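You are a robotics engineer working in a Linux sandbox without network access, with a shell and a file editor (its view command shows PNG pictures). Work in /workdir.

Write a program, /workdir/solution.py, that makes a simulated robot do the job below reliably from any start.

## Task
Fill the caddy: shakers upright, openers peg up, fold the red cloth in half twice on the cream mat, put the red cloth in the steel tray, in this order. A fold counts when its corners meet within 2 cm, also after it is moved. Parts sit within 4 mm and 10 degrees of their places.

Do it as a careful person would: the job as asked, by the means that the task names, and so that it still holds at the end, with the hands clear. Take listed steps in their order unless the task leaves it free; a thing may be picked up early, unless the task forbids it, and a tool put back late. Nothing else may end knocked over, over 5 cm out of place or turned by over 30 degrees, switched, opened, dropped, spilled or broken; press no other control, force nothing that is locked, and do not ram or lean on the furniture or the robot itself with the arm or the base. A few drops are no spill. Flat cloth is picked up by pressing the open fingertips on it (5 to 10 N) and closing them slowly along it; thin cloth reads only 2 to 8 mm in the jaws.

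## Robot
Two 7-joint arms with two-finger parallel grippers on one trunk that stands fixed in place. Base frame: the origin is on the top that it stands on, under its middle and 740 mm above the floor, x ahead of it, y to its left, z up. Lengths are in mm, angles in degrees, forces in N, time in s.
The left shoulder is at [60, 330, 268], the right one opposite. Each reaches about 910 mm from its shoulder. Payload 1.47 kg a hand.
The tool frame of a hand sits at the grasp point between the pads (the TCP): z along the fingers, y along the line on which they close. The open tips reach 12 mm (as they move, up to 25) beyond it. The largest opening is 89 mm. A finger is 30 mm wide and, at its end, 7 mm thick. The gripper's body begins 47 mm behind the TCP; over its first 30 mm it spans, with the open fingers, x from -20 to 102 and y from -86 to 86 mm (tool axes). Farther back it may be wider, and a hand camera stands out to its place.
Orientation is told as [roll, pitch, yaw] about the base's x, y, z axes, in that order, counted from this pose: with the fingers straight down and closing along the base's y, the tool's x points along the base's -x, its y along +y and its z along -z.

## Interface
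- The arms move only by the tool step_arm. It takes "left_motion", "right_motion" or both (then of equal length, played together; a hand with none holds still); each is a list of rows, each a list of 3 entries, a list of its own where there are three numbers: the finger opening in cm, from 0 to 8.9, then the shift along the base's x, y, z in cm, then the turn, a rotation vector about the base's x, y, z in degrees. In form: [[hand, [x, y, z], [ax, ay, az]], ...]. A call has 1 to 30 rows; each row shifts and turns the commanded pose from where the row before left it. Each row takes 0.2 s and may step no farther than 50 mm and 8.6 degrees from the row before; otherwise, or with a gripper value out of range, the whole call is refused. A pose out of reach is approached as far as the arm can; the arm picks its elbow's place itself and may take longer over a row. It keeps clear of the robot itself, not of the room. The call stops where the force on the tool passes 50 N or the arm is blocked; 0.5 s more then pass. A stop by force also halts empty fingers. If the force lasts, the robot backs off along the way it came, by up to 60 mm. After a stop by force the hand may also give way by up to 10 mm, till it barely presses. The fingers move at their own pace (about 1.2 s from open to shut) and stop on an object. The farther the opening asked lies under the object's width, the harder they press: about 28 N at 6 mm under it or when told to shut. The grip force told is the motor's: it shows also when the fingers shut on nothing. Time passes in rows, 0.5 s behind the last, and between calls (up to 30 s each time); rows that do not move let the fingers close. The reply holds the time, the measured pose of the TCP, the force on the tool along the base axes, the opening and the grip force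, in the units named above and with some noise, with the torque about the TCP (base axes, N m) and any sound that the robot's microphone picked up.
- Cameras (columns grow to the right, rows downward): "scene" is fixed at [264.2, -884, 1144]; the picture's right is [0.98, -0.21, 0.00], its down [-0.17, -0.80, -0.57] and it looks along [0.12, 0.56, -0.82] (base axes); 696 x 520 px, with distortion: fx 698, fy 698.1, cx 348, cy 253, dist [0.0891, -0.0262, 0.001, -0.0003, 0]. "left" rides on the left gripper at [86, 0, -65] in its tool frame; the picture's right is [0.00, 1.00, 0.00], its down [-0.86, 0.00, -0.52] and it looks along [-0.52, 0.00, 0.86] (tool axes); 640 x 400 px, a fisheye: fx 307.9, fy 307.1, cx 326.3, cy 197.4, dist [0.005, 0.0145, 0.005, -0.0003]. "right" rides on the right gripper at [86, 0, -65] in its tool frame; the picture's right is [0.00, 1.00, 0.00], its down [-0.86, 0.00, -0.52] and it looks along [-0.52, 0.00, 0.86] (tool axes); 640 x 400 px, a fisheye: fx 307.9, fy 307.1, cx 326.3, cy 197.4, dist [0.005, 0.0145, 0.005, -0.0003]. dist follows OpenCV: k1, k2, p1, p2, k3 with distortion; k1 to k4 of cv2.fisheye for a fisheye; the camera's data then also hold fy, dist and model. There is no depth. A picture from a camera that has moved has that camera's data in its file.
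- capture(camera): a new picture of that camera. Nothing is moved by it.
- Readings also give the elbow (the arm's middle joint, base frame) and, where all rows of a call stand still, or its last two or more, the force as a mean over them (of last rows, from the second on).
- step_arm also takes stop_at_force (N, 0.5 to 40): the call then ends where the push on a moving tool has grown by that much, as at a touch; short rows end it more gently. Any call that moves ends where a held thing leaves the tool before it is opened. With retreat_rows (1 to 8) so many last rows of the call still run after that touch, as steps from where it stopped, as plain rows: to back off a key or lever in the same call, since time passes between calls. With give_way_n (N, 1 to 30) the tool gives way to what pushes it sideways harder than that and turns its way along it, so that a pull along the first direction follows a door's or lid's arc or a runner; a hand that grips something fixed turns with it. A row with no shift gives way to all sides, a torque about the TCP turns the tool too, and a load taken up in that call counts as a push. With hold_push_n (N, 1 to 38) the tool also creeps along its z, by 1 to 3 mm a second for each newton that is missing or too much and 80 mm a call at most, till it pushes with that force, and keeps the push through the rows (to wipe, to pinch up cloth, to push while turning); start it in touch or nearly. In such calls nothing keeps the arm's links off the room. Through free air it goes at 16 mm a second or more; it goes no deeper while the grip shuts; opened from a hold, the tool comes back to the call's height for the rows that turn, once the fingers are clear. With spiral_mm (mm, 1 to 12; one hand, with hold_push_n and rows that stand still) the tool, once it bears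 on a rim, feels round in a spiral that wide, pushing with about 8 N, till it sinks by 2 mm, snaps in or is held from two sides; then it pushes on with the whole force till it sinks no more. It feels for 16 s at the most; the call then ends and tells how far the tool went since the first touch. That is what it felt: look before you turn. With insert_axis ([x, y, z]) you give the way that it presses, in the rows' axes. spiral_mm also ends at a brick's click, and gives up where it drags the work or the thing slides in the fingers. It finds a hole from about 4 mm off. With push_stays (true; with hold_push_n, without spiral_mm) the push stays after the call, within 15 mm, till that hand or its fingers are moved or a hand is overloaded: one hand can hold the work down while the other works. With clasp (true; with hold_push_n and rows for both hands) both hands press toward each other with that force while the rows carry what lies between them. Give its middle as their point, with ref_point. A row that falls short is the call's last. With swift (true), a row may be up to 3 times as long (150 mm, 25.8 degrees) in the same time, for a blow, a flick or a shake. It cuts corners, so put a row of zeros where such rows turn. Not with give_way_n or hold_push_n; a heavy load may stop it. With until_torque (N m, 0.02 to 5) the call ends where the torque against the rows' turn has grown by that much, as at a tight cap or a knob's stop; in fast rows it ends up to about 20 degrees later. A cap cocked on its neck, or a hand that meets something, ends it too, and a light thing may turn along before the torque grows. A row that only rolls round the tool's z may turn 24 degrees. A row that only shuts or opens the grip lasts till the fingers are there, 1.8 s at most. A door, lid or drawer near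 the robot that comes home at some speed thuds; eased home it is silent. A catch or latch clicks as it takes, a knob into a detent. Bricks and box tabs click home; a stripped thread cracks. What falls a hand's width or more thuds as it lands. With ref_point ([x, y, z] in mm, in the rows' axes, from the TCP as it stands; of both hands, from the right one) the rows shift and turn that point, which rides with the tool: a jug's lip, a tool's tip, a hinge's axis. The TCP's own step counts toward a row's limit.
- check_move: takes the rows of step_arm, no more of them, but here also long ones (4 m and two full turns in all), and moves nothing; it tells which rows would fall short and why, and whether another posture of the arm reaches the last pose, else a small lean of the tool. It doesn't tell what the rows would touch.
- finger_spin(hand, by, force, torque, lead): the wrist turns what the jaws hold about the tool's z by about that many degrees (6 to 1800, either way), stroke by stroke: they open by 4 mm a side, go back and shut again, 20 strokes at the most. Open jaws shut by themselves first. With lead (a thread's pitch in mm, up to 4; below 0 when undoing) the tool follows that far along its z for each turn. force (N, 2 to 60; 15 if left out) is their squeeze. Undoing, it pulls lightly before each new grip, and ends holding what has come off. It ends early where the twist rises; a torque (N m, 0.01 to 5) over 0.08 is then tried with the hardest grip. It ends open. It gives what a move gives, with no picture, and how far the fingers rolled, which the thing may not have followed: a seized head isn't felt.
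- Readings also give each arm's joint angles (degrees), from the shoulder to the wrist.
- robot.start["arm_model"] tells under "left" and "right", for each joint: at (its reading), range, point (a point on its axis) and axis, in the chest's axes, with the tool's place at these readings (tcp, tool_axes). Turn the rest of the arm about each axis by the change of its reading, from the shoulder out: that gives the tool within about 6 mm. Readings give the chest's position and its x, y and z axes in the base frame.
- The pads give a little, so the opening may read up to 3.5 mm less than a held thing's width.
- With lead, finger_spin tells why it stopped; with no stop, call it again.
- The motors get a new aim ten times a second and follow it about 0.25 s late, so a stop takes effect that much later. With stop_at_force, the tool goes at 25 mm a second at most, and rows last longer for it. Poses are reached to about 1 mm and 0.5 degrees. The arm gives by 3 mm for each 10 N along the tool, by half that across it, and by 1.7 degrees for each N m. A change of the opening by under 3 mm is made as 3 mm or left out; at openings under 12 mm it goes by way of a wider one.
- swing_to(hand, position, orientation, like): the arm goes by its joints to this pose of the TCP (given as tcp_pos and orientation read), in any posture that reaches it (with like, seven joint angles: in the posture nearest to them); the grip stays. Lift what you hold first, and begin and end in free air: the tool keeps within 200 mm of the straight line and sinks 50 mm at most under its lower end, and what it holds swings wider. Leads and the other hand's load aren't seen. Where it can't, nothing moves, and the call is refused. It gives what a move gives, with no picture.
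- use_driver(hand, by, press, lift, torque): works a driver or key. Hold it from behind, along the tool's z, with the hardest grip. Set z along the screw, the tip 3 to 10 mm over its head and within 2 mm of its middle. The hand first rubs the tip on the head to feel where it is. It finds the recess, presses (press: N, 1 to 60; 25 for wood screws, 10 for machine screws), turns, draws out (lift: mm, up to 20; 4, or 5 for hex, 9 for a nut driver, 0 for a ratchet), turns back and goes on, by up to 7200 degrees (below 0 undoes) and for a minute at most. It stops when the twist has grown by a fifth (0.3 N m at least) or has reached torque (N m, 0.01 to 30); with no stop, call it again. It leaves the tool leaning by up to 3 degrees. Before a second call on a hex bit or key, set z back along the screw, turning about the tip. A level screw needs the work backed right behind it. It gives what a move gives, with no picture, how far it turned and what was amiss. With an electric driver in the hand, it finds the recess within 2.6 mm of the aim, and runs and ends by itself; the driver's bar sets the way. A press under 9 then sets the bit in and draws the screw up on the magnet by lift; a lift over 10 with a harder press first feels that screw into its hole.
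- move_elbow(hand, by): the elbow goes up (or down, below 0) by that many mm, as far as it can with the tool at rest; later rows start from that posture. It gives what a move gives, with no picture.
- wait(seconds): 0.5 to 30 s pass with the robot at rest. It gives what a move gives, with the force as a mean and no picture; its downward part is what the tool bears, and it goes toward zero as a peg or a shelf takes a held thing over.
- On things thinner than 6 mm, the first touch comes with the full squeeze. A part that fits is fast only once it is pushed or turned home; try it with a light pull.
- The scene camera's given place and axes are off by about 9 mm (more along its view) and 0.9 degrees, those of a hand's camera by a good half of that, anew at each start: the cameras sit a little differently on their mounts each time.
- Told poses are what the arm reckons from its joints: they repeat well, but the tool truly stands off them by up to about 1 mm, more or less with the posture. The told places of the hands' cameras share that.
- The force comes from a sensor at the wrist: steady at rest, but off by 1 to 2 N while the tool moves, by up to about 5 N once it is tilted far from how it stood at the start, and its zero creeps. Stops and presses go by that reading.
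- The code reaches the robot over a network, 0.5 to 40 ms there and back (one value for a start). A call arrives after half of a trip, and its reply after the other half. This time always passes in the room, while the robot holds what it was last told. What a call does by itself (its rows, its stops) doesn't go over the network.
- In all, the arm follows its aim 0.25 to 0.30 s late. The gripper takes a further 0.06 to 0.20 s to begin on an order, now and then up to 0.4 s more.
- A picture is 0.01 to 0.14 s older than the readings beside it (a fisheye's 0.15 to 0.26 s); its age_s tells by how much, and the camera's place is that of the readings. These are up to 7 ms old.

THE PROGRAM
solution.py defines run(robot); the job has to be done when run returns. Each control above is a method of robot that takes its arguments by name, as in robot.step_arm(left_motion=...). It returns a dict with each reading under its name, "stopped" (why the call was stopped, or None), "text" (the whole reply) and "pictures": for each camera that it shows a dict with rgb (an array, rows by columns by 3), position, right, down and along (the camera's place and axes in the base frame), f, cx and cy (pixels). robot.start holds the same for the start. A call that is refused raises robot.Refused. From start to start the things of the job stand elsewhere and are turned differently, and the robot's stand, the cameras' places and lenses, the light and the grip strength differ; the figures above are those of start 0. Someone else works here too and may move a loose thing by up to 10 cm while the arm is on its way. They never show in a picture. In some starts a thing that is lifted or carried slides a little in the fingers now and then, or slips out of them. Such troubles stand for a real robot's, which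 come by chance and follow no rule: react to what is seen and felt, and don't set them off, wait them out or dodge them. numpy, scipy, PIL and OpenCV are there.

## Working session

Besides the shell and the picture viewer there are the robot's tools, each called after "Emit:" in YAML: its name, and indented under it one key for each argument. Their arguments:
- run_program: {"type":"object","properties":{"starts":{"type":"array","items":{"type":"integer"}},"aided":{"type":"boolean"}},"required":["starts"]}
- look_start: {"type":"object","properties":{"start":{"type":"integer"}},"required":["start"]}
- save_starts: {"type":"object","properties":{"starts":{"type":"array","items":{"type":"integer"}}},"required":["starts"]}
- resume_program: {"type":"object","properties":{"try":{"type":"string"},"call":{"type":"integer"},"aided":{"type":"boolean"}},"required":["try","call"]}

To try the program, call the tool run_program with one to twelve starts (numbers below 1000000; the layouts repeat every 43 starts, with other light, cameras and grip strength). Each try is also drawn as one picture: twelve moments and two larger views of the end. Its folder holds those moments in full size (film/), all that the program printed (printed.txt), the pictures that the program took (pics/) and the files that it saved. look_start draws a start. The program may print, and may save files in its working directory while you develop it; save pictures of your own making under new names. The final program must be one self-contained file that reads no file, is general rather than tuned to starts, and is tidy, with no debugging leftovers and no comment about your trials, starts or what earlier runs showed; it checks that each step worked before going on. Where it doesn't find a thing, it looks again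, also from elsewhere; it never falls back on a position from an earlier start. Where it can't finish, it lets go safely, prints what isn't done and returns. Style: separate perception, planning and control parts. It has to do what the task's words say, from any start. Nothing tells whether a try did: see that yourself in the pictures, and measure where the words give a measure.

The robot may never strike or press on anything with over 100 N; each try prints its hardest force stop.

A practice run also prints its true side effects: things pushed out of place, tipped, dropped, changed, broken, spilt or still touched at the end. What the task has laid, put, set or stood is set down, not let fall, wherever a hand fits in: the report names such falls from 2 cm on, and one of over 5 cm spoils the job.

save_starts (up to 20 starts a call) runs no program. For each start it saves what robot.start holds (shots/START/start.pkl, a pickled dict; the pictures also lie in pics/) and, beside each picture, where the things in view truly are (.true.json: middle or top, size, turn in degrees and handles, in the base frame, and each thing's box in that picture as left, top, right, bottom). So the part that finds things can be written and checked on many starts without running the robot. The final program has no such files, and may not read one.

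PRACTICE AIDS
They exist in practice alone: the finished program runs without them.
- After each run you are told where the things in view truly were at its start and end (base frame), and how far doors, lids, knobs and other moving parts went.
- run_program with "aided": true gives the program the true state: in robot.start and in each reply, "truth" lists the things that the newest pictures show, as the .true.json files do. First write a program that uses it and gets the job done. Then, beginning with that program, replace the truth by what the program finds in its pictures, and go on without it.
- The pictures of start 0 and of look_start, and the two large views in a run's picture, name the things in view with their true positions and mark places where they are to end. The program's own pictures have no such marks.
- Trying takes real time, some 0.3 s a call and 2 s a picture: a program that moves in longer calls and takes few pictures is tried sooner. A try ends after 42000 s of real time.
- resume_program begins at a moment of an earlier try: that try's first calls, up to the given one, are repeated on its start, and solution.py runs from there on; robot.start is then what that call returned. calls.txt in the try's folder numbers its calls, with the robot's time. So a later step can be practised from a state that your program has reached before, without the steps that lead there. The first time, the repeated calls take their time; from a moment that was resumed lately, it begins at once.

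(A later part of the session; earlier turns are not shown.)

```bash
cd /workdir && cat src/70_cloth.py src/90_run.py
```

```text
# ---------------------------------------------------------------- control: the cloth

@dataclass(frozen=True)
class Shape:
    """How the cloth lies after so many folds, and how it is best looked at."""
    size: tuple
    height: float
    distance: float
    turn: float          # of the hand, from the mat's long side


SHAPES = (Shape(CLOTH_SIZE, CLOTH_TOP, 410.0, 90.0), Shape((PACKET[0], CLOTH_SIZE[1]), 8.0, 350.0, 0.0),
          Shape(tuple(PACKET), 11.0, 300.0, 90.0))
TWO_LAYERS = 3.1         # the least that the jaws read with a ridge of both layers in them


class ClothFolder:
    """Folds the cloth twice with both hands and draws it into the tray with the right one."""

    def __init__(self, rig, scout):
        self.rig, self.scout, self.room = rig, scout, scout.room
        self.cloth = None
        self.strokes = {}                      # of the hands that are at the cloth
        self.near = scout.room.mat.middle      # where the cloth is expected

    def measure(self, folds):
        """Looks at the cloth, which is expected to be folded so many times."""
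        shape, angle = SHAPES[folds], self.room.mat.angle
        near = level(self.near, shape.height)
        pictures = [self.scout.look_at(near, shape.distance, angle + shape.turn + np.array([0, 180, -15, 15, 165, 195]), (12,))]
        round_about = Placed(near, angle).corners(np.array(shape.size) * 0.7)
        self.cloth = self.scout.search(pictures, lambda seen: find_cloth(seen, near, angle), "the cloth", round_about)
        self.near = self.cloth.middle
        print("  cloth", len(pictures), self.room.mat.local(self.cloth.corners).round(1).tolist(), self.cloth.sides.round(1).tolist())

    def repeat(self, step, folds, done, what):
        """Tries a step on the cloth, which has so many folds, until done() tells that it worked."""
        for _ in range(4):
            try:
                step()
            except Failure as failure:
                print(f"Trying again, because {failure}.")
                self.let_go()
            self.withdraw()
            self.measure(min(folds + 1, 2))
            if done():
                return
            if not self.cloth.measures(SHAPES[folds].size, 35):
                raise Failure(f"{what}: it lies askew")
        raise Failure(what)

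    def fold_twice(self):
        self.measure(0)
        self.repeat(self.first_fold, 0, lambda: self.cloth.measures(SHAPES[1].size, 20), "the cloth did not fold in half")
        self.repeat(self.second_fold, 1, lambda: self.cloth.measures(SHAPES[2].size, 30), "the cloth did not fold again")

    def put_in_tray(self):
        self.repeat(self.tow, 2, self.in_tray, "the cloth did not get into the tray")

    def in_tray(self):
        self.scout.check_tray()
        return outreach(self.room.tray, self.cloth.corners) < 8

    def move(self, strokes, path_of, step, still=0):
        self.rig.move({side: path_of(stroke) for side, stroke in strokes.items()}, step=step, still=still)

    def take(self, strokes, pinch, corners):
        """Brings the hands over the cloth, finds some of its corners again, pinches it and lifts it a little."""
        rig = self.rig
        if strokes is None:
            raise Failure("the hands cannot get at the cloth")
        for side, stroke in strokes.items():
            rig.travel(side, self.room, stroke.ready, stroke.joints, pinch.opening + 10)
        self.strokes = strokes
        self.move(strokes, lambda stroke: [stroke.start.at_height(CLOTH_HOVER), stroke.start.moved(UP * 40)], 45.0, still=1)
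        shift = cloth_shift(self.scout.look(), self.cloth, corners)
        print("  shift", None if shift is None else shift.round(1))
        if shift is None or np.linalg.norm(shift) > 14:
            raise Failure("the cloth has moved")
        rig.move({side: [stroke.start.moved(shift)] for side, stroke in strokes.items()}, pinch.opening, step=14.0)
        self.note("pre")
        rig.pinch({side: stroke.sweep for side, stroke in strokes.items()}, pinch.force)
        rig.nudge({side: stroke.lift for side, stroke in strokes.items()}, 3)
        self.note("lift")
        if min(rig.width(side) for side in strokes) < 1.0:
            self.put_back(strokes)
            raise Failure("the fingers did not catch the cloth")

    def put_back(self, strokes):
        """Spreads what was just pinched up out again."""
        self.rig.nudge({side: UP * 4 - stroke.lift - stroke.sweep * 6 for side, stroke in strokes.items()}, 3)
        self.rig.move({side: [stroke.start.moved(UP * 3)] for side, stroke in strokes.items()}, 60.0, step=5.0, still=2)

    def lay(self, strokes):
        self.move(strokes, lambda stroke: stroke.lay, 20.0)
        self.leave(strokes)

    def leave(self, strokes, patting=()):
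        """Lets the cloth go, perhaps pats it flat, and lifts the hands."""
        self.note("laid")
        self.rig.grip(strokes, LET_GO)
        self.move(strokes, lambda stroke: stroke.leave[:1], 14.0)
        if patting:
            self.note("open")
            self.rig.press(patting, PAT_FORCE)
            self.note("pat")
        self.move(strokes, lambda stroke: stroke.leave[1:], 35.0)

    def let_go(self):
        """Lowers what the hands may hold, opens them and lifts them clear."""
        rig = self.rig
        if holding := [side for side in SIDES if rig.opening[side] == 0]:
            try:
                rig.move({side: [rig.pose(side).at_height(45.0)] for side in holding}, step=15.0)
            finally:
                rig.grip(holding, LET_GO)
        if low := [side for side in SIDES if rig.pose(side).point[2] < CLOTH_HOVER]:
            rig.nudge({side: UP * (CLOTH_HOVER + 25 - rig.pose(side).point[2]) for side in low}, 5)

    def withdraw(self):
        """Takes the hands back to where they got ready, with their elbows upright, and parks the left one."""
        rig, strokes, self.strokes = self.rig, self.strokes, {}
        if any(abs(stroke.joints[2]) > 10 or side == "left" for side, stroke in strokes.items()):
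            try:
                self.move(strokes, lambda stroke: [stroke.start.at_height(CLOTH_HOVER), stroke.ready], 49.0)
                for side, stroke in strokes.items():
                    rig.settle(side, rig.arms[side].postures([stroke.ready])[0][0])
            except Failure as failure:
                print(f"The hands take another way back, because {failure}.")
        if np.linalg.norm(rig.pose("left").point - PARK.point) > 20:
            (posture,), _ = rig.arms["left"].postures([PARK])
            rig.travel("left", self.room, rig.arms["left"].wound(PARK, posture), posture)

    def first_fold(self):
        strokes, middle = plan_first_fold(self.rig.arms, self.room, self.cloth)
        self.take(strokes, CREASE_PINCH, (0, 1))
        self.near = middle
        self.move(strokes, lambda stroke: stroke.carry, 28.0, still=2)
        self.note("top")
        self.lay(strokes)

    def second_fold(self):
        strokes, _ = plan_second_fold(self.rig.arms, self.room, self.cloth)
        self.take(strokes, HEM_PINCH, (0,))
        if self.rig.width("right") < TWO_LAYERS:
            self.put_back(strokes)
            raise Failure("the fingers caught one layer only")
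        self.near = (self.cloth.middle + self.cloth.corners[2:].mean(axis=0)) / 2
        self.move(strokes, lambda stroke: stroke.carry, 28.0, still=1)
        aimed, across = strokes, strokes["left"].sweep
        for stage in (0, 1, 1):      # the lower half turns as it is folded, so the right hand follows its corner
            if (shift := cloth_shift(self.scout.look(), self.cloth, (3,))) is not None:
                aimed = {"right": strokes["right"].aimed(shift), "left": strokes["left"].aimed(shift - across * (shift @ across))}
            self.note("top", shift=shift)
            self.move(aimed, lambda stroke: [stroke.lay[stage]], 20.0, still=1)
        self.leave(aimed, ["right"])

    def tow(self):
        """Draws the packet over the tray's rim, sees how it then lies and swings it into place."""
        self.scout.check_tray()
        arm, tray = self.rig.arms["right"], self.room.tray
        stroke = plan_tow(arm, self.room, self.cloth)
        self.take(stroke and {"right": stroke}, CORNER_PINCH, (1,))
        self.near = tray.middle
        self.rig.move({"right": stroke.carry}, step=40.0, still=1)
        packet = entering(packet_of(self.cloth), tray)[-1]
        breadth = edge_distance(self.scout.look(), level(packet.at(TRAIL), 8.0), packet.angle + bearing(PACKET) + 90)
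        self.note("tow", packet=packet, breadth=breadth)
        self.lay({"right": berthed(stroke, arm, packet, tray, breadth or BREADTH)})


# ---------------------------------------------------------------- the job

def attempt(what, step, *arguments):
    """Does a step of the job and tells whether it worked; if not, prints what is left undone."""
    try:
        step(*arguments)
    except Failure as failure:
        print(f"Not done: {what}, because {failure}.")
        return False
    return True


def run(robot):
    rig = Rig(robot)
    scout = Scout(rig)
    try:
        pictures = scout.survey()
    except Failure as failure:
        print(f"Not done: the whole job, because {failure}.")
        return
    folder = ClothFolder(rig, scout)
    filled = attempt("filling the caddy", CaddyFiller(rig, scout).fill, pictures)
    folded = attempt("folding the cloth and putting it in the tray", folder.fold_twice)
    if folded and attempt("putting the cloth in the tray", folder.put_in_tray) and filled:
        print("Done: the caddy is filled and the cloth lies folded in the tray.")
```

```bash
cd /workdir && cat src/35_plan.py src/60_caddy.py
```

```text
# ---------------------------------------------------------------- planning: ways, looks and parts

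HOVER = 165.0            # height of the TCP from which a part is measured and approached
ENTRY = 12.0             # height of a carried part's foot over the caddy before it goes in
SWINGS = (0.0, 25.0, -25.0)
WIDE_SWINGS = (*SWINGS, 55.0, -55.0)
SIDE_LEANS = (0.0, 8.0, -8.0)        # of the hand, to get at a part that lies close beside a tall thing


def ranked(arm, room, poses, opening, costs, least_gap=1.0, swing=0.0):
    """The usable poses as (cost, pose, joints), with tight places and strained postures last."""
    joints, slack = arm.postures(poses, swing)
    gaps = clearances(arm, room, poses, joints, opening)
    strain = np.maximum(25 - slack, 0) / 8 + np.maximum(20 - abs(joints[:, 5]), 0) / 5 + abs(swing) / 25
    costs = np.array(costs) + strain + abs(joints[:, 4]) / 60 + abs(joints[:, 6]) / 200 + np.maximum(16 - gaps, 0) / 3
    return [(costs[i], arm.wound(poses[i], joints[i]), joints[i]) for i in np.argsort(costs)
            if slack[i] > 4 and gaps[i] >= least_gap]


def passable(arm, room, joints, way, opening, least_gap=1.0):
    """The posture at the end of a way that the arm can follow without touching anything, or None."""
    path = arm.follow(joints, way)
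    if len(path) == len(way) and clearances(arm, room, way, path, opening).min() >= least_gap:
        return path[-1]
    return None


def plan_travel(arm, room, start, joints, goal, opening):
    """A way through the free air to a pose: up, round the shoulder and down. None if there is none."""
    for inward, rise in itertools.product((0, 60), (0, 60, 130)):
        ends = [pose.at_height(max(pose.point[2], HOVER + rise)) for pose in (start, goal)]
        way = straight(start, ends[0]) + arm.arc(*ends, inward) + straight(ends[1], goal)
        postures, slack = arm.postures(way)
        if passable(arm, room, joints, way, opening) is not None or (
                slack.min() > 2 and abs(np.diff(postures, axis=0)).max() < 60
                and clearances(arm, room, way, postures, opening).min() >= 1.0):
            return way
    return None


def plan_looks(arm, room, target, distance, yaws, aims):
    """Poses from which the camera sees the target, best from straight above. By the aims it may
    look past the target, which brings that out of the way of the fingers."""
    poses, costs = [], []
    for yaw, lean in itertools.product(yaws, (0, 15, 30, 45)):
        place = target + distance * (np.cos(np.radians(lean)) * UP - np.sin(np.radians(lean)) * heading(yaw))
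        for aim in aims:
            pose = Pose(place, yaw, CAMERA_LEAN - lean - aim).carrying(CAMERA, place)
            if pose.point[2] >= HOVER - 25:
                poses.append(pose)
                costs.append(lean / 12 + aim / 40)
    return [choice[1:] for choice in ranked(arm, room, poses, WIDEST, costs, 15.0)] if poses else []


@dataclass(frozen=True)
class Transfer:
    """How a part gets to its goal. `joints` is the posture over the grip."""
    grip: Pose
    joints: np.ndarray
    opening: float
    seat: Pose           # with the part at its goal


def grip_on(part, yaw, tilt, lean):
    """The pose that grips an upright part by its upper half, or a lying one near its head.
    About a lying one the hand may lean aside."""
    kind, reach = part.kind, tip_reach(2 * part.kind.radius)
    pose = Pose(part.foot, yaw, tilt)
    if part.upright:
        return pose.carrying(UP * (reach - 13), part.foot + UP * (kind.length - 21))
    # The fingers' lowest corner ends under the part's axis, and the corner nearest to its foot
    # far enough from the foot to stay above the caddy.
    corners = np.array([[x, 0.0, reach] for x in (-FINGER_HALF_WIDTH, FINGER_HALF_WIDTH)]) @ pose.axes.T
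    along = CADDY_TOP - CADDY_FLOOR + 1.5 - (corners @ part.axis).min()
    depth = min(kind.radius - 2 - (kind.radius + 10) * np.radians(abs(lean)), 12.0)
    pose = pose.moved(part.axis * along - UP * (depth + corners[:, 2].min()))
    return pose.turned(part.axis * lean, part.foot) if lean else pose


def grip_choices(part, goal):
    """Ways to hold a part, as (cost, tilt and yaws at the grip, tilt and yaws at the goal)."""
    any_yaw, angle = np.arange(0, 360, 10), bearing(part.axis)
    if part.upright:
        return [(abs(tilt) / 12, tilt, any_yaw, tilt, any_yaw) for tilt in (0, -12, -22, -32, 15)]
    if goal.upright:
        return ([(abs(tilt + 25) / 10, tilt, [angle + 180], tilt + 90, any_yaw) for tilt in (-15, -20, -25, -30)]
                + [(3.0, tilt, [angle], tilt - 90, any_yaw) for tilt in (55, 62)])
    return [(abs(tilt) / 12, tilt, [angle + turn], tilt, [bearing(goal.axis) + turn])
            for tilt in (0, -20, -30, 20, 40, 55) for turn in (0, 180)]


def plan_carry(arm, room, load, start, joints, goal):
    """The lowest clear way on which the hand brings its load to a pose, and the posture there; or None."""
    for rise in (0, 20, 45, 75, 110):
        ends = [pose.at_height(max(start.point[2], goal.point[2]) + rise) for pose in (start, goal)]
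        across = arm.arc(*ends)
        if room.gaps(placed_balls([ends[0], *across], part_balls(load))).min() >= ENTRY - 3:
            way = straight(start, ends[0], 25.0) + across + straight(ends[1], goal, 25.0)
            path = arm.follow(joints, way)
            if len(path) < len(way):
                break
            if clearances(arm, room, way, path, 2 * load.kind.radius).min() >= 1.0:
                return way, path[-1]
    return None


def entry_of(seat):
    return seat.moved(UP * (CADDY_TOP - CADDY_FLOOR + ENTRY))


def sightings(arm, room, load, seat):
    """Poses near a seat from which the camera sees the load's hole past the load, the best first."""
    rim = ring(level(seat.to_base(load.foot), CADDY_TOP), load.kind.radius + 5, 8)
    poses, costs = [], []
    shifts = np.arange(-120.0, 121.0, 20.0)
    for x, y, rise in itertools.product(shifts, shifts, (0.0, 54.0)):
        pose = entry_of(seat).moved([x, y, rise])
        eye, held = pose.to_base(CAMERA), load.carried_by(pose)
        right, down, along = ((rim - eye) @ pose.axes @ CAMERA_AXES).T
        if ((abs(right) < 0.8 * along).all() and (abs(down / along + 0.2) < 0.4).all()
                and not hidden(eye, rim, [held, *room.seated]).any() and room.gaps(part_balls(held)) > ENTRY - 3):
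            poses.append(pose)
            costs.append(np.linalg.norm((rim.mean(axis=0) - eye)[:2]) / 20 + np.hypot(x, y) / 80 + rise / 25
                         + max(25 - room.inland(held.foot), 0) / 20)
    found = [choice for swing in SWINGS if poses
             for choice in ranked(arm, room, poses, 2 * load.kind.radius, costs, swing=swing)[:2]]
    return [pose for _, pose, _ in sorted(found, key=lambda choice: choice[0]) if abs(pose.yaw - seat.yaw) < 1]


def plan_sighting(arm, room, load, start, joints, seat):
    """The way to a sighting from which the hand gets on to the seat, or None."""
    for pose in sightings(arm, room, load, seat)[:3]:
        there = plan_carry(arm, room, load, start, joints, pose)
        if there is not None and plan_lowering(arm, room, load, pose, there[1], seat) is not None:
            return there[0]
    return None


def plan_lowering(arm, room, load, start, joints, seat):
    """The way to just over a seat to which the hand can then go straight down, or None."""
    way, posture = plan_carry(arm, room, load, start, joints, entry_of(seat)) or (None, None)
    if way is None or passable(arm, room, posture, straight(way[-1], seat), 2 * load.kind.radius) is None:
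        return None
    return way


def plan_seats(arm, room, goal, foot, tilt, yaws):
    """Poses, as (cost, pose), that hold a part at its goal; `foot` is its foot in the tool frame."""
    turn = room.caddy.angle if goal.upright else 0.0
    seats = [Pose(goal.foot, yaw + turn, tilt).carrying(foot, goal.foot) for yaw in yaws]
    found = {}
    for swing in SWINGS:
        for cost, seat, _ in ranked(arm, room, seats, 2 * goal.kind.radius + 10, [0] * len(seats), swing=swing):
            found.setdefault(round(seat.yaw), (cost, seat))
    return sorted(found.values(), key=lambda choice: choice[0])[:10]


def plan_grips(arm, room, part, tilt, yaws):
    """Grips to which the open hand can go straight down, as (cost, transfer without a seat, posture at the grip)."""
    opening = 2 * part.kind.radius + (24 if part.upright else 10)
    ways = list(itertools.product(yaws, (0,) if part.upright else SIDE_LEANS))
    grips, costs = [grip_on(part, yaw, tilt, lean) for yaw, lean in ways], [abs(lean) / 1.5 for _, lean in ways]
    for swing in WIDE_SWINGS:
        for cost, grip, _ in ranked(arm, room, grips, opening, costs, swing=swing)[:6]:
            hover = grip.at_height(HOVER)
            (joints,), (slack,) = arm.postures([hover], swing)
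            if slack > 4 and abs(arm.wound(hover, joints).yaw - hover.yaw) < 1:
                lowered = passable(arm, room, joints, [hover, *straight(hover, grip, 25.0)], opening)
                if lowered is not None:
                    yield cost + max(12 - abs(lowered[5]), 0) / 3, Transfer(grip, joints, opening, None), lowered


def plan_transfer(arm, room, part, goal):
    """The best way to bring a part to a goal in the caddy or on the table, or None."""
    others = room.without(part)
    plan_way = plan_sighting if goal.in_caddy else plan_lowering
    pairs = []
    for cost, tilt, yaws, seat_tilt, seat_yaws in grip_choices(part, goal):
        starts = list(itertools.islice(plan_grips(arm, others, part, tilt, yaws), 6 if part.upright else 12))
        if starts:
            ends = plan_seats(arm, others, goal, starts[0][1].grip.to_tool(part.foot), seat_tilt, seat_yaws)
            pairs += [(cost + a + b + abs(start.grip.yaw - seat.yaw) / 150, replace(start, seat=seat), posture)
                      for (a, start, posture), (b, seat) in itertools.product(starts, ends)]
    for _, transfer, posture in sorted(pairs, key=lambda pair: pair[0])[:40]:
        if plan_way(arm, others, part.held_in(transfer.grip), transfer.grip, posture, transfer.seat) is not None:
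            return transfer
    return None


def plan_shunt(arm, room, part, goal):
    """A way to move an awkward part to a free place from which it can reach its goal, or None."""
    others = room.without(part)
    if not any(next(plan_grips(arm, others, part, tilt, yaws), None) for _, tilt, yaws, *_ in grip_choices(part, part)):
        return None
    moved = []
    for place in Grid(room.caddy.at(0), (500, 500), 35.0, room.caddy.angle).points.reshape(-1, 3):
        away = heading(bearing(place - arm.shoulder))
        moved.append(Part(part.kind, level(place, 0), UP) if part.upright else
                     Part(part.kind, level(place, part.kind.radius) - away * part.kind.length / 2, away))
    moved.sort(key=lambda there: np.linalg.norm(there.middle - part.middle) / 3
               + abs(np.linalg.norm(level(there.middle - arm.shoulder, 0)) - 360))
    for there in itertools.islice(filter(others.bare, moved), 10):
        transfer = plan_transfer(arm, room, part, there)
        if transfer is not None and plan_transfer(arm, others, there, goal) is not None:
            return there, transfer
    return None


# ---------------------------------------------------------------- control: filling the caddy

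RIGHT = ("right",)
DEPTH = CADDY_TOP - CADDY_FLOOR
# Where the hole is felt for, along and across the hand: a part may have slid in the fingers.
PROBES = ((0, 0), (2, 0), (-2, 0), (4, 0), (-4, 0), (0, 1.6), (0, -1.6), (6, 0), (-6, 0))


class CaddyFiller:
    """Puts the shakers and then the openers into their holes with the right hand."""

    def __init__(self, rig, scout):
        self.rig, self.scout, self.room, self.arm = rig, scout, scout.room, rig.arms["right"]
        self.load = None        # the held part, in the tool frame
        self.missed = None      # the part that last seemed gone at the look just before the grip

    def fill(self, pictures):
        """Fills the caddy, going by the pictures until something turns out to be elsewhere."""
        for attempt in range(14):
            try:
                if attempt:
                    self.rig.rise("right", HOVER)
                    self.scout.find_parts_anew()
                else:
                    self.scout.find_parts(pictures)
                while len(self.room.filled) < len(HOLES):
                    self.move_part()
                self.scout.check_caddy()
                if len(self.room.filled) == len(HOLES):
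                    return
                print("A part is not in its hole: looking for it.")
            except Failure as failure:
                print(f"Looking again, because {failure}.")
        raise Failure("not every part got into its hole")

    def move_part(self):
        hole, part, goal, transfer = self.approach()
        self.take(part, transfer.grip)
        try:
            if goal.in_caddy:
                self.insert(hole, transfer.seat)
                self.room.filled |= {hole}
            else:
                self.set_down(transfer.seat.carrying(self.load.foot, goal.foot))
                self.room.loose += (goal,)
        except Failure:
            if self.holds():
                self.put_back(transfer.grip)
            raise
        finally:
            self.release()

    def choose(self):
        """The next hole, its part, where that goes now and how. Shakers come before openers."""
        goals = {hole: seated(self.room.caddy, hole) for hole in range(len(HOLES)) if hole not in self.room.filled}
        holes = sorted(goals, key=lambda hole: np.linalg.norm(goals[hole].foot - self.arm.shoulder))
        for openers in (False, True):
            jobs = [(hole, part) for hole in holes for part in self.room.loose
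                    if part.kind is goals[hole].kind and (part.kind is OPENER) == openers]
            for hole, part in jobs:
                if (transfer := plan_transfer(self.arm, self.room, part, goals[hole])) is not None:
                    return hole, part, goals[hole], transfer
            for hole, part in jobs:
                if (shunt := plan_shunt(self.arm, self.room, part, goals[hole])) is not None:
                    return hole, part, *shunt
        raise Failure(f"the hand cannot get at the {goals[holes[0]].kind.name}")

    def approach(self):
        """Brings the open hand over the next part and measures it from there."""
        for _ in range(4):
            hole, part, goal, transfer = self.choose()
            self.rig.travel("right", self.room, transfer.grip.at_height(HOVER), transfer.joints, transfer.opening)
            seen = self.measure(part)
            print("  seen", part.kind.name, part.foot.round(1), seen and (seen.foot.round(1), round(float(bearing(seen.axis) - bearing(part.axis)), 1)))
            if seen is None:
                break
            self.room.loose = (*self.room.without(part).loose, seen)
            turn = wrap(bearing(seen.axis) - bearing(part.axis))
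            if np.linalg.norm(seen.middle - part.middle) < 8 and abs(turn) < 12:
                grip = replace(transfer.grip, yaw=transfer.grip.yaw + turn).carrying(transfer.grip.to_tool(part.foot), seen.foot)
                return hole, seen, goal, replace(transfer, grip=grip)
        raise Failure(f"the {part.kind.name} is not where it was")

    def measure(self, part):
        """Measures a part from here and, if a glare spoils that, from beside here."""
        hover = self.rig.pose("right")
        asides = [hover.moved(heading(hover.yaw + turn) * 60) for turn in (90, -90, 0, 180)]
        pictures = [self.scout.look()]
        seen = measure_part(pictures, part)
        for pose in [pose for pose in asides if passable(self.arm, self.room, self.rig.joints("right"), straight(
                hover, pose), self.rig.opening["right"], 10.0) is not None][:2]:
            if seen is None:
                self.rig.move({"right": [pose]}, still=1)
                pictures.append(self.scout.look())
                seen = measure_part(pictures, part)
        return seen

    def holds(self):
        return self.load is not None and -4.5 < self.rig.width("right") - 2 * self.load.kind.radius < 2.5

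    def take(self, part, grip):
        rig = self.rig
        rig.move({"right": [grip.at_height(HOVER), grip.moved(UP * (45 if part.upright else 25))]}, still=1)
        seen, score = fit_part([self.scout.look()], part, (4.0, 2.0))
        print("  again", round(score, 2), (seen.middle - part.middle).round(1))
        found_again = self.missed is not None and np.linalg.norm(self.missed.middle - part.middle) < 4
        if not found_again and (score < 0.25 or np.linalg.norm(seen.middle - part.middle) > 9):
            self.missed = part
            raise Failure(f"the {part.kind.name} has moved")
        if rig.feel("right", [grip, grip], 9.0):
            raise Failure(f"the fingers met something on the way to the {part.kind.name}")
        rig.grip(RIGHT, 2 * part.kind.radius - 8)
        self.load = part.held_in(rig.pose("right"))
        if not self.holds():
            self.release()
            raise Failure(f"the {part.kind.name} is not between the fingers")
        self.room.loose = self.room.without(part).loose

    def carry(self, plan_way, seat):
        room = replace(self.room, allowance=1.5)
        way = plan_way(self.arm, room, self.load, self.rig.pose("right"), self.rig.joints("right"), seat)
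        if way is None:
            raise Failure(f"there is no clear way for the {self.load.kind.name}")
        self.rig.move({"right": way}, still=2)
        if not self.holds():
            raise Failure(f"the {self.load.kind.name} slipped out of the fingers")

    def sight(self, hole, seat):
        """Carries the part to where its hole is in view, and tells the seat as measured from there."""
        room = self.room
        for _ in range(3):
            seat = seat.carrying(self.load.foot, seated(room.caddy, hole).foot)
            self.carry(plan_sighting, seat)
            pictures, held = [self.scout.look()], [self.load.carried_by(self.rig.pose("right"))]
            caddy, share = fit_caddy(pictures, room.caddy, room.filled, held)
            print("  caddy", caddy.middle.round(1), round(caddy.angle, 1), "share", round(share, 2), "shift", (seated(caddy, hole).foot - seated(room.caddy, hole).foot).round(1))
            if share > 0.55 or (share > 0.33 and np.linalg.norm(caddy.middle - room.caddy.middle) < 3.5):
                room.caddy = caddy
                return seat.carrying(self.load.foot, seated(caddy, hole).foot)
            if (caddy := find_caddy(pictures, room.filled, held)) is None:
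                break
            seat, room.caddy = replace(seat, yaw=seat.yaw + wrap(caddy.angle - room.caddy.angle)), caddy
        raise Failure("the caddy is not where it was")

    def insert(self, hole, seat):
        """Lowers the held part to the floor of its hole, and tries beside there if it meets the rim."""
        rig = self.rig
        seat = self.sight(hole, seat)
        self.carry(plan_lowering, seat)
        for along, across in PROBES:
            aim = seat.moved(heading(seat.yaw) * along + heading(seat.yaw + 90) * across)
            rig.move({"right": [aim.at_height(rig.pose("right").point[2])]})
            if self.sinks(aim) or self.sinks(aim):
                print("  inserted", hole, (rig.pose("right").point - seat.point).round(1))
                return
            print("  rim", hole, along, across, (rig.pose("right").point - seat.point).round(1))
            rig.move({"right": [rig.pose("right").moved(UP * 6)]})
        raise Failure(f"the {self.load.kind.name} does not go into its hole")

    def sinks(self, seat):
        """Lowers the held part until it meets something; tells whether that is the floor of its hole."""
        heights = [*np.arange(DEPTH + 8, DEPTH - 5, -1.7), *np.arange(DEPTH - 8, 3, -4.0), *np.arange(3, -6, -2.0)]
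        now = self.rig.pose("right").point[2] - seat.point[2]
        self.rig.feel("right", [seat.moved(UP * height) for height in heights if height < now], 4.0)
        if not self.holds():
            raise Failure(f"the {self.load.kind.name} slipped out of the fingers")
        return self.rig.pose("right").point[2] < seat.point[2] + DEPTH / 2

    def set_down(self, seat):
        self.carry(plan_lowering, seat)
        self.rig.feel("right", [seat.moved(UP * 10), seat.moved(-UP * 3)], 4.0, step=3.0)

    def put_back(self, grip):
        """Sets the held part down where it was, or else right under the hand."""
        try:
            self.set_down(grip)
        except Failure:
            self.rig.feel("right", [self.rig.pose("right").at_height(20.0)], 4.0)

    def release(self):
        """Lets go and draws the fingers back and up."""
        width, self.load = 2 * self.load.kind.radius, None
        pose = self.rig.pose("right").moved(UP * 1.0)
        self.rig.move({"right": [pose]})
        self.rig.grip(RIGHT, max(width, self.rig.width("right")) + 9)
        self.rig.move({"right": [pose.moved(-pose.axes[:, 2] * 25)]}, step=25.0)
        self.rig.rise("right", HOVER)
```

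```bash
cd /workdir && cat dev/r4.py dev/var.py dev/spy.py; cat tools/mk.py tools/rob.py tools/load.py; head -30 tools/q.py
```

```text
class DevFolder(ClothFolder):
    S=[]
    def __init__(self,rig,scout):
        super().__init__(rig,scout); pickle.dump((scout.mount, scout.table), open('mount.pkl','wb'))
    def truth(self):
        t=[t for t in SPY.truth if t['name']=='red cloth']
        return t[0] if t else None
    def record(self,tag,**values):
        room,rig=self.room,self.rig; t=self.truth(); e=dict(tag=tag,n=SPY.n,w=[rig.width(s) for s in SIDES],tips=[room.mat.local(rig.pose(s).to_base(UP*25)) for s in SIDES],poses=[vars(rig.pose(s)) for s in SIDES],time=rig.state['time'],
            mat=vars(room.mat),tray=vars(room.tray),seen_cloth=self.cloth and self.cloth.corners,**{k:(vars(v) if isinstance(v,Placed) else v) for k,v in values.items()})
        if t:
            o=np.array(t['own_corners'],float); e.update(c=room.mat.local(o),z=o[:,2],t=t,hull=room.mat.local(np.array(t['corners'],float)))
            print('  TRUE',tag,np.c_[e['c'],e['z']].round().astype(int).tolist(),'top',t['top_z'])
        self.S.append(e); pickle.dump(dict(v=VARIANT,S=self.S),open('stages.pkl','wb'))
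    def measure(self,folds):
        r=super().measure(folds); self.record(f'm{folds}'); return r
    def note(self,tag,**values):
        second=any(e['tag']=='m1' for e in self.S)
        if tag in('lift','laid','pat') and SPY.truth: self.scout.shoot()
        self.record(tag,**values)
        if tag=='lift' and second and VARIANT.get('stop'): raise SystemExit
ClothFolder=DevFolder
_real=run
def run(robot):
    global VARIANT
    VARIANT=v=VAR.get(tuple(robot.start['left_tcp_pos']),{}); print(v)
    for k,x in v.items():
        if k=='ir': HEM_HOLDS['right']=tuple((x,*h[1:]) for h in HEM_HOLDS['right'])
        elif k=='cl': CREASE_INSETS['left']=x
        elif k=='stop': pass
        elif k=='il': HEM_HOLDS['left']=tuple((min(x,h[0]),*h[1:]) for h in HEM_HOLDS['left'])
        elif k=='hem': globals()['HEM_PINCH']=Pinch(*x)
        elif k=='corner': globals()['CORNER_PINCH']=Pinch(x[0]+8,x[2],x[0],x[1])
        elif k=='nocaddy':
            def parts(self,pictures):
                room=self.room; room.caddy=find_caddy(pictures); room.loose=tuple(p for kind in (SALT,MINT,SPICE) for p in find_parts(pictures,kind,room.floor)[:1])
            CaddyFiller.fill=parts
        elif k!='start': assert k in globals(); globals()[k]=x
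    _real(robot)
import pickle,sys
def write(table,out='/workdir/dev/_var.py'):
    V={tuple(pickle.load(open(f'/workdir/shots/{s}/start.pkl','rb'))['left_tcp_pos']):dict(v,start=s) for s,v in table.items()}
    assert len(V)==len(table); open(out,'w').write('\nVAR='+repr(V)+'\n'); print(list(table))


import sys, time, pickle, traceback
class Spy:
    """Development only: logs every call and keeps the truth away from the program."""
    def __init__(s, robot):
        s._r=robot; s.start=robot.start; s.Refused=robot.Refused; s.n=0; s.truth=robot.start.get('truth') or []; s.log=[]; s.last=robot.start
    def __getattr__(s, name):
        f=getattr(s._r,name)
        def call(**kw):
            t=time.time(); s.n+=1
            opts={k:(np.round(v,2).tolist() if isinstance(v,(list,float)) else v) for k,v in kw.items() if not k.endswith('_motion')}
            try: r=f(**kw)
            except s.Refused as e:
                print(f'#{s.n} {name} REFUSED {e}'); raise
            s.log.append((s.n,name,kw,{k:v for k,v in r.items() if k!='pictures'}))
            if name=='capture':
                s.truth=r.get('truth') or s.truth; print(f'#{s.n} capture {kw["camera"]}')
                for t in r.get('truth') or []:
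                    if t['name']=='red cloth' and SHOW_CLOTH: print('   CLOTH',np.array(t['own_corners']).astype(int).tolist(),'top',t['top_z'])
            elif name=='check_move': print(f'#{s.n} check', {k:v for k,v in r.items() if k not in('pictures','truth')})
            else:
                s.last=r; hs=[h for h in('left','right') if h+'_motion' in kw or kw.get('hand')==h] or ['right']
                rows=len(kw.get(hs[0]+'_motion',[])); note=[l for l in r['text'].split('\n') if l and not l.startswith(('left_','right_','time','chest','left joints','right joints','stopped'))]
                print(f"#{s.n} [{r['time']:.1f}] {name}{rows or ''} {opts or ''} "+' | '.join(f"{h[0]} p{r[h+'_tcp_pos']} o{r[h+'_orientation']} F{r[h+'_wrist_force']} w{r[h+'_width']} g{r[h+'_finger_force']} j{np.round(r[h+'_joint angles']).astype(int).tolist()}" for h in hs)+f" ({time.time()-t:.0f}s)"+(f" STOP {r['stopped'][:75]}" if r['stopped'] else '')+(f" NOTE {note}" if note else ''))
            return r
        return call
SHOW_CLOTH=False
_run=run
def run(robot):
    global SPY
    out=sys.stdout; sys.stdout=open('out.txt','w',buffering=1); SPY=Spy(robot)
    try: _run(SPY)
    except BaseException: traceback.print_exc(file=sys.stdout); print("!! "+traceback.format_exc().strip().split("\n")[-1])
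    finally:
        pickle.dump(SPY.log,open('log.pkl','wb')); sys.stdout.close(); sys.stdout=out
        print(''.join(l for l in open('out.txt') if l.startswith(('Done','Not done','!','Trying','Looking','The hands','A part','A look','  rim')))[:500])
# kinematic mock of the control with perception stubbed
import sys,os,pickle; sys.path.insert(0,'/workdir/dev'); sys.path.insert(0,'/workdir/tools'); os.chdir('/workdir')
import p, load, mock, numpy as np, time
G=load.G
for st in sys.argv[1:]:
    if '=' in st: exec(st,G); continue
    st=int(st)
    start,room,cloth,c=p.setup(st); t=time.time()
    m=mock.Mock(st,G,mock.CL); rig=G['Rig'](m); scout=G['Scout'](rig); scout.room=room; scout.look=lambda:None; scout.park_left(); scout.unwind()
    G['cloth_reach']=lambda *a:1.0; G['cloth_shift']=lambda *a:np.zeros(3); G['edge_distance']=lambda *a:120.; G['find_tray']=lambda *a:room.tray
    f=G['ClothFolder'](rig,scout); n=[0]
    def fc(seen,near,angle):
        n[0]+=1
        return cloth if n[0]==1 else G['Cloth'](G['Placed'](near if n[0]<4 else room.tray.middle,angle).corners(G['SHAPES'][min(n[0]-1,2)].size))
    G['find_cloth']=fc; G['print']=lambda *a: print(*a) if not a[0].startswith('  ') else None; f.note=lambda *a,**k:None
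    f.rig.width=lambda s:7.0; f.fold_twice(); f.put_in_tray(); print(st,'ok',round(m.st['time']),round(time.time()-t))
import sys,time; sys.path.insert(0,'/workdir/tools')
from load import *
import load,p
rng=np.random.default_rng(1)
for st in sys.argv[1:]:
    if '=' in st: exec(st,load.G); continue
    st=int(st); start,room,cloth,c=p.setup(st); arms={s:Arm(start,s) for s in SIDES}; t=time.time()
    strokes,mid=plan_first_fold(arms,room,cloth); t=time.time()-t
    if strokes is None: print(st,'NONE'); continue
    out=[]
    for dx,dy,da in ((0,0,0),(10,-10,-2),(-10,-10,2),(10,10,2),(-10,10,-2)):
        half=Cloth(Placed(Placed(mid,room.mat.angle).at(dx,dy),room.mat.angle-3.5+da).corners((191,283)))
        s2,cost=plan_second_fold(arms,room,half)
        out.append('--' if s2 is None else f"{cost:.1f}/{np.linalg.norm((s2['left'].start.to_base(UP*25)-s2['right'].start.to_base(UP*25)))+26:.0f}")
    print(st,room.mat.middle[:2].round(),round(room.mat.angle),'place',round(room.mat.local(mid)[0]+75.75),f'{t:.0f}s',*out,flush=True)
import sys,glob,json,pickle,cv2,numpy as np,os
G={}
exec(''.join(open(f).read() for f in sorted(glob.glob('/workdir/src/*.py'))),G)
def shot(path):
    j=json.load(open(path.replace('.png','.json'))); j['rgb']=cv2.imread(path)[...,::-1].copy(); return j
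def pic(run,n,cam='right'):
    m,t=pickle.load(open(f'/workdir/runs/{run}/mount.pkl','rb')); return G['Picture'](shot(f'/workdir/runs/{run}/pics/{int(n):03d}_{cam}.png'),m,t)
def pics(run,cam='right'): return sorted(int(os.path.basename(f)[:3]) for f in glob.glob(f'/workdir/runs/{run}/pics/*_{cam}.png'))[1:]
globals().update({k:v for k,v in G.items() if not k.startswith('__')})
def captures(run,cam='right'):
    """spy call number -> picture number"""
    ns=[n for n,name,kw,r in pickle.load(open(f'/workdir/runs/{run}/log.pkl','rb')) if name=='capture' and kw['camera']==cam]
    return dict(zip(ns,pics(run,cam)))
def stages(run): return pickle.load(open(f'/workdir/runs/{run}/stages.pkl','rb'))['S']
def stage_pic(run,s,cam='right'):
    c=captures(run,cam); return pic(run,c[max(n for n in c if n<=s['n'])],cam)
def topview(p,g):
    px=p.project(g.points).astype(np.float32); return cv2.remap(p.shot['rgb'][...,::-1],px[...,0],px[...,1],1)
import sys; sys.path.insert(0,'/tmp'); sys.path.insert(0,'tools')
from p import *
def diag(arm,room,k,l,aside):
    j=arm.leaning(k.start,l)
    if j is None: return 'nopost'
    ready = Pose(level(k.start.point + aside, READY), k.start.yaw + arm.sense * (j[6] - np.clip(j[6], -100, 100)))
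    b=postures_along(arm,j,[k.start,k.start.at_height(120),ready]); r=postures_along(arm,j,[k.start,*k.carry,*k.lay,*k.leave])
    if b is None or r is None: return f'nofollow{int(b is None)}{int(r is None)}'
    p=np.array(b[1]+r[1]); g=clearances(arm,room,b[0]+r[0],p,25); s=np.minimum(p-arm.limits[:,0],arm.limits[:,1]-p); i=np.unravel_index(s.argmin(),s.shape)
    return f"g{g.min():.0f}@{g.argmin()} s{s.min():.0f}@{i[0]}j{i[1]+1} w{abs(p[:,5]).min():.0f}"
for st in map(int,sys.argv[1:]):
  start,room,cloth,c=setup(st); arms={s:Arm(start,s) for s in SIDES}
  for along in (120,150,180):
    goal=Placed(room.mat.at(along,10),room.mat.angle); folded = Cloth(replace(goal, middle=goal.at(-PACKET[0] / 2)).corners((PACKET[0], CLOTH_SIZE[1])))
    for side,turn in zip(SIDES,(-90,90)):
        aside=heading(room.mat.angle+turn)*60
        for k in crease_strokes(side,cloth,goal): print(st,along,'F1',side,[diag(arms[side],room,k,l,aside) for l in (0,15,-15,30,-30)])
        for k in list(hem_strokes(side,folded,HEM_PINCHES[0]))[1:]: print(st,along,'F2',side,[diag(arms[side],room,k,l,aside) for l in ELBOW_LEANS])
```

```bash
cd /workdir && cat tools/p.py; sed -n 1,112p src/05_things.py; ls runs | tail -15; ls runs/031* | head; cat shots/31/pics/*scene*.true.json 2>/dev/null | head -c 2500
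```

```text
import sys,time; sys.path.insert(0,'/workdir/tools')
from load import *
import load
def setup(st):
    start=pickle.load(open(f'shots/{st}/start.pkl','rb')); T={}
    for f in glob.glob(f'shots/{st}/**/*.true.json',recursive=True)+glob.glob(f'shots/{st+43}/**/*.true.json',recursive=True):
        t=json.load(open(f)); T.update({x['name']:x for x in (t if isinstance(t,list) else t['things'])})
    mat=Placed(level(T['cream mat']['top'],0),T['cream mat']['yaw']+90); mat=replace(mat,angle=wrap(2*mat.angle)/2)
    T.setdefault('steel tray',dict(centre=mat.at(205,-295),yaw=mat.angle)); T.setdefault('stall caddy',dict(centre=mat.at(-80,-365),yaw=mat.angle))
    tray=Placed(level(T['steel tray']['centre'],0),mat.angle+wrap(2*(T['steel tray']['yaw']-mat.angle))/2)
    cn=[n for n in T if 'caddy' in n][0]; c=T[cn]
    caddy=Placed(level(c.get('centre',c.get('top')),CADDY_TOP),c['yaw'])
    room=Room(mat=mat,tray=tray,wall=Placed(mat.at(365),mat.angle),caddy=caddy,filled=frozenset(range(5)))
    o=np.array(T['red cloth']['own_corners'],float)[[1,2,3,0]]*(1,1,0)
    return start,room,Cloth(o),c
def check(st):
    start,room,cloth,c=setup(st); arms={s:Arm(start,s) for s in SIDES}; t=time.time()
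    G=load.G; strokes,mid=plan_first_fold(arms,room,cloth); t1=time.time()-t; half=Cloth(Placed(mid,room.mat.angle).corners((191,283))); packet=Cloth(Placed(mid+heading(room.mat.angle+90)*70,room.mat.angle).corners((191,141))); c1=0
    if strokes is None: print(st,'NONE'); return
    s2,cost=plan_second_fold(arms,room,half); tw=plan_tow(arms['right'],room,packet); k=packet.corners
    J=lambda x:str(x.joints[[1,2,6]].round().astype(int).tolist()).replace(' ','')
    f=lambda s:' '.join(J(x) for x in s.values())
    print(st,room.mat.middle[:2].round(),round(room.mat.angle),'end',room.mat.local(k[1]).round(),f'{t1:.1f}s',f(strokes),'|',round(cost,1),f(s2),'|',tw and J(tw))
if __name__=='__main__':
  for st in sys.argv[1:]:
    if '=' in st: exec(st,load.G); print(st)
    else: check(int(st))


# ---------------------------------------------------------------- the things of the job

@dataclass(frozen=True)
class Kind:
    """A round part. Its axis runs from its foot to its head: a cap or a peg."""
    name: str
    colours: tuple           # that its body may show
    radius: float
    length: float
    body: float              # length from the foot to the head
    head_radius: float
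    head_colour: str


SALT = Kind("salt shaker", ("cream", "steel"), 18.0, 74.0, 62.0, 18.0, "steel")
MINT = Kind("mint shaker", ("mint",), 14.5, 74.0, 62.0, 14.5, "steel")
SPICE = Kind("spice shaker", ("spice",), 23.0, 74.0, 62.0, 23.0, "steel")
OPENER = Kind("opener", ("orange",), 10.0, 82.0, 55.0, 5.5, "orange")

CAP_HOLES_HEIGHT = 75.0      # of the holes in a shaker's cap, over its foot
CADDY_SIZE = (260.0, 66.0)
CADDY_TOP = 32.0
CADDY_FLOOR = 6.0
# Each hole of the caddy: its part, its place along the caddy and its radius.
HOLES = ((SALT, -100.0, 19.2), (OPENER, -50.0, 11.0), (MINT, -3.0, 15.8),
         (OPENER, 44.0, 11.0), (SPICE, 98.0, 24.2))
MAT_SIZE = (440.0, 326.0)
MAT_TOP = 4.0
TRAY_SIZE = (270.0, 210.0)
TRAY_RIM = 20.0
TRAY_FLOOR = 4.0
CLOTH_SIZE = (383.0, 283.0)
CLOTH_TOP = 5.5


@dataclass(frozen=True)
class Placed:
    """A level thing: its middle and the direction of its long side."""
    middle: np.ndarray
    angle: float

    def at(self, along, across=0.0):
        along, across = np.asarray(along)[..., None], np.asarray(across)[..., None]
        return self.middle + along * heading(self.angle) + across * heading(self.angle + 90)

    def corners(self, size):
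        return self.at(*(np.array([[-1, 1, 1, -1], [-1, -1, 1, 1]]) * np.array(size)[:, None] / 2))

    def local(self, points):
        return (points - self.middle) @ np.array([heading(self.angle), heading(self.angle + 90)]).T


@dataclass(frozen=True)
class Part:
    kind: Kind
    foot: np.ndarray
    axis: np.ndarray

    @property
    def upright(self):
        return self.axis[2] > 0.7

    @property
    def in_caddy(self):
        return self.upright and self.foot[2] == CADDY_FLOOR

    @property
    def middle(self):
        return self.foot + self.axis * self.kind.length / 2

    def circle(self, along, radius, count):
        """Points round the axis, at a distance from the foot."""
        aside = heading(bearing(self.axis) + 90)
        return self.foot + ring(UP * along, radius, count) @ np.array([aside, np.cross(self.axis, aside), self.axis])

    def shifted(self, shift, turn):
        """The part moved, and turned about the upright through its middle."""
        axis = Rotation.from_euler("z", turn, degrees=True).apply(self.axis)
        return Part(self.kind, self.middle + shift - axis * self.kind.length / 2, axis)

    def held_in(self, pose):
        """The part in the tool frame, centred by the jaws."""
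        return Part(self.kind, pose.to_tool(self.foot) * (1, 0, 1), unit(self.axis @ pose.axes * (1, 0, 1)))

    def carried_by(self, pose):
        """A part of the tool frame in the base frame."""
        return Part(self.kind, pose.to_base(self.foot), pose.axes @ self.axis)


def seated(caddy, hole):
    """The part of a hole, as it is to stand there."""
    return Part(HOLES[hole][0], level(caddy.at(HOLES[hole][1]), CADDY_FLOOR), UP)


@dataclass(frozen=True)
class Cloth:
    """The cloth's outline from above. Along the mat, its corners are: near right, far right, far left, near left."""
    corners: np.ndarray

    @property
    def middle(self):
        return self.corners.mean(axis=0)

    @property
    def sides(self):
        """The lengths of its sides, in two pairs of (along the mat, across it)."""
        return np.linalg.norm(np.roll(self.corners, -1, axis=0) - self.corners, axis=1).reshape(2, 2)

    def measures(self, size, tolerance):
        return abs(self.sides - size).max() < tolerance
030_start41
030_start6
030_start8
031_start1036
031_start1038
031_start1040
031_start1042
031_start1045
031_start1047
031_start1050
031_start1051
031_start1056
031_start1061
031_start1063
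031_start1067
runs/031_start1036:
calls.txt
film
film.png
pics
printed.txt
solution.py

runs/031_start1038:
calls.txt
{"time_s": 0.0, "things": [{"name": "stall caddy", "centre": [339.0, -325.0, 16.0], "size": [260.0, 66.0, 32.0], "yaw": 0.0, "tilt": 0, "foot_top_z": [0.0, 32.0], "box": [415, 280, 562, 469]}, {"name": "salt shaker", "centre": [258.0, -244.0, 37.0], "size": [36.0, 36.0, 74.0], "yaw": -84.0, "tilt": 0, "foot_top_z": [0.0, 74.0], "box": [390, 351, 423, 398]}, {"name": "peg opener", "centre": [343.0, -259.0, 9.0], "size": [20.0, 20.0, 82.0], "yaw": -91.0, "tilt": 90, "foot_top_z": [-4.0, 22.0], "box": [426, 317, 467, 368]}, {"name": "mint shaker", "centre": [158.0, -207.0, 37.0], "size": [29.0, 29.0, 74.0], "yaw": -11.0, "tilt": 0, "foot_top_z": [0.0, 74.0], "box": [325, 400, 349, 441]}, {"name": "peg opener", "centre": [386.0, -171.0, 9.0], "size": [20.0, 20.0, 82.0], "yaw": -84.0, "tilt": 90, "foot_top_z": [-4.0, 22.0], "box": [392, 263, 426, 312]}, {"name": "spice shaker", "centre": [436.0, -231.0, 37.0], "size": [46.0, 46.0, 74.0], "yaw": -78.0, "tilt": 0, "foot_top_z": [0.0, 74.0], "box": [448, 246, 488, 299]}, {"name": "red cloth", "centre": [414.0, 28.0, 5.0], "corners": [[218.0, -107.0, 6.0], [601.0, -114.0, 5.0], [602.0, 169.0, 5.0], [219.0, 176.0, 5.0]], "top_z": 7.0, "own_corners": [[219.0, 176.0, 5.0], [218.0, -107.0, 6.0], [601.0, -114.0, 5.0], [602.0, 169.0, 5.0]], "lies_open": 1.0, "box": [152, 97, 453, 352]}, {"name": "cream mat", "top": [429.0, 30.0, 4.0], "size": [320.0, 434.0], "yaw": -90.0}, {"name": "tray", "top": [629.0, -266.0, 4.0], "size": [264.0, 204.0], "yaw": -3.0}, {"name": "steel tray", "centre": [629.0, -266.0, 10.0], "size": [270.0, 210.0, 20.0], "yaw": -3.0, "tilt": 0, "foot_top_z": [0.0, 20.0], "box": [447, 120, 631, 299]}]}
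```

```bash
cd /workdir && timeout 500 python3 tools/mk.py 0 4 9 13 5 2>&1 | tail -20
```

```text
0 ok 112 16
4 ok 121 15
MOCK short ['repeat', 'withdraw', 'move', 'move'] right Pose(point=array([ 367.87041159, -108.50645056,  120.        ]), yaw=np.float64(45.0), tilt=np.float64(1.2722218725854067e-14), roll=np.float64(3.3000000000000047)) [ 103.  -19.  -69.  144.  -20.   46. -175.]
9 ok 121 20
13 ok 112 31
5 ok 111 16
```

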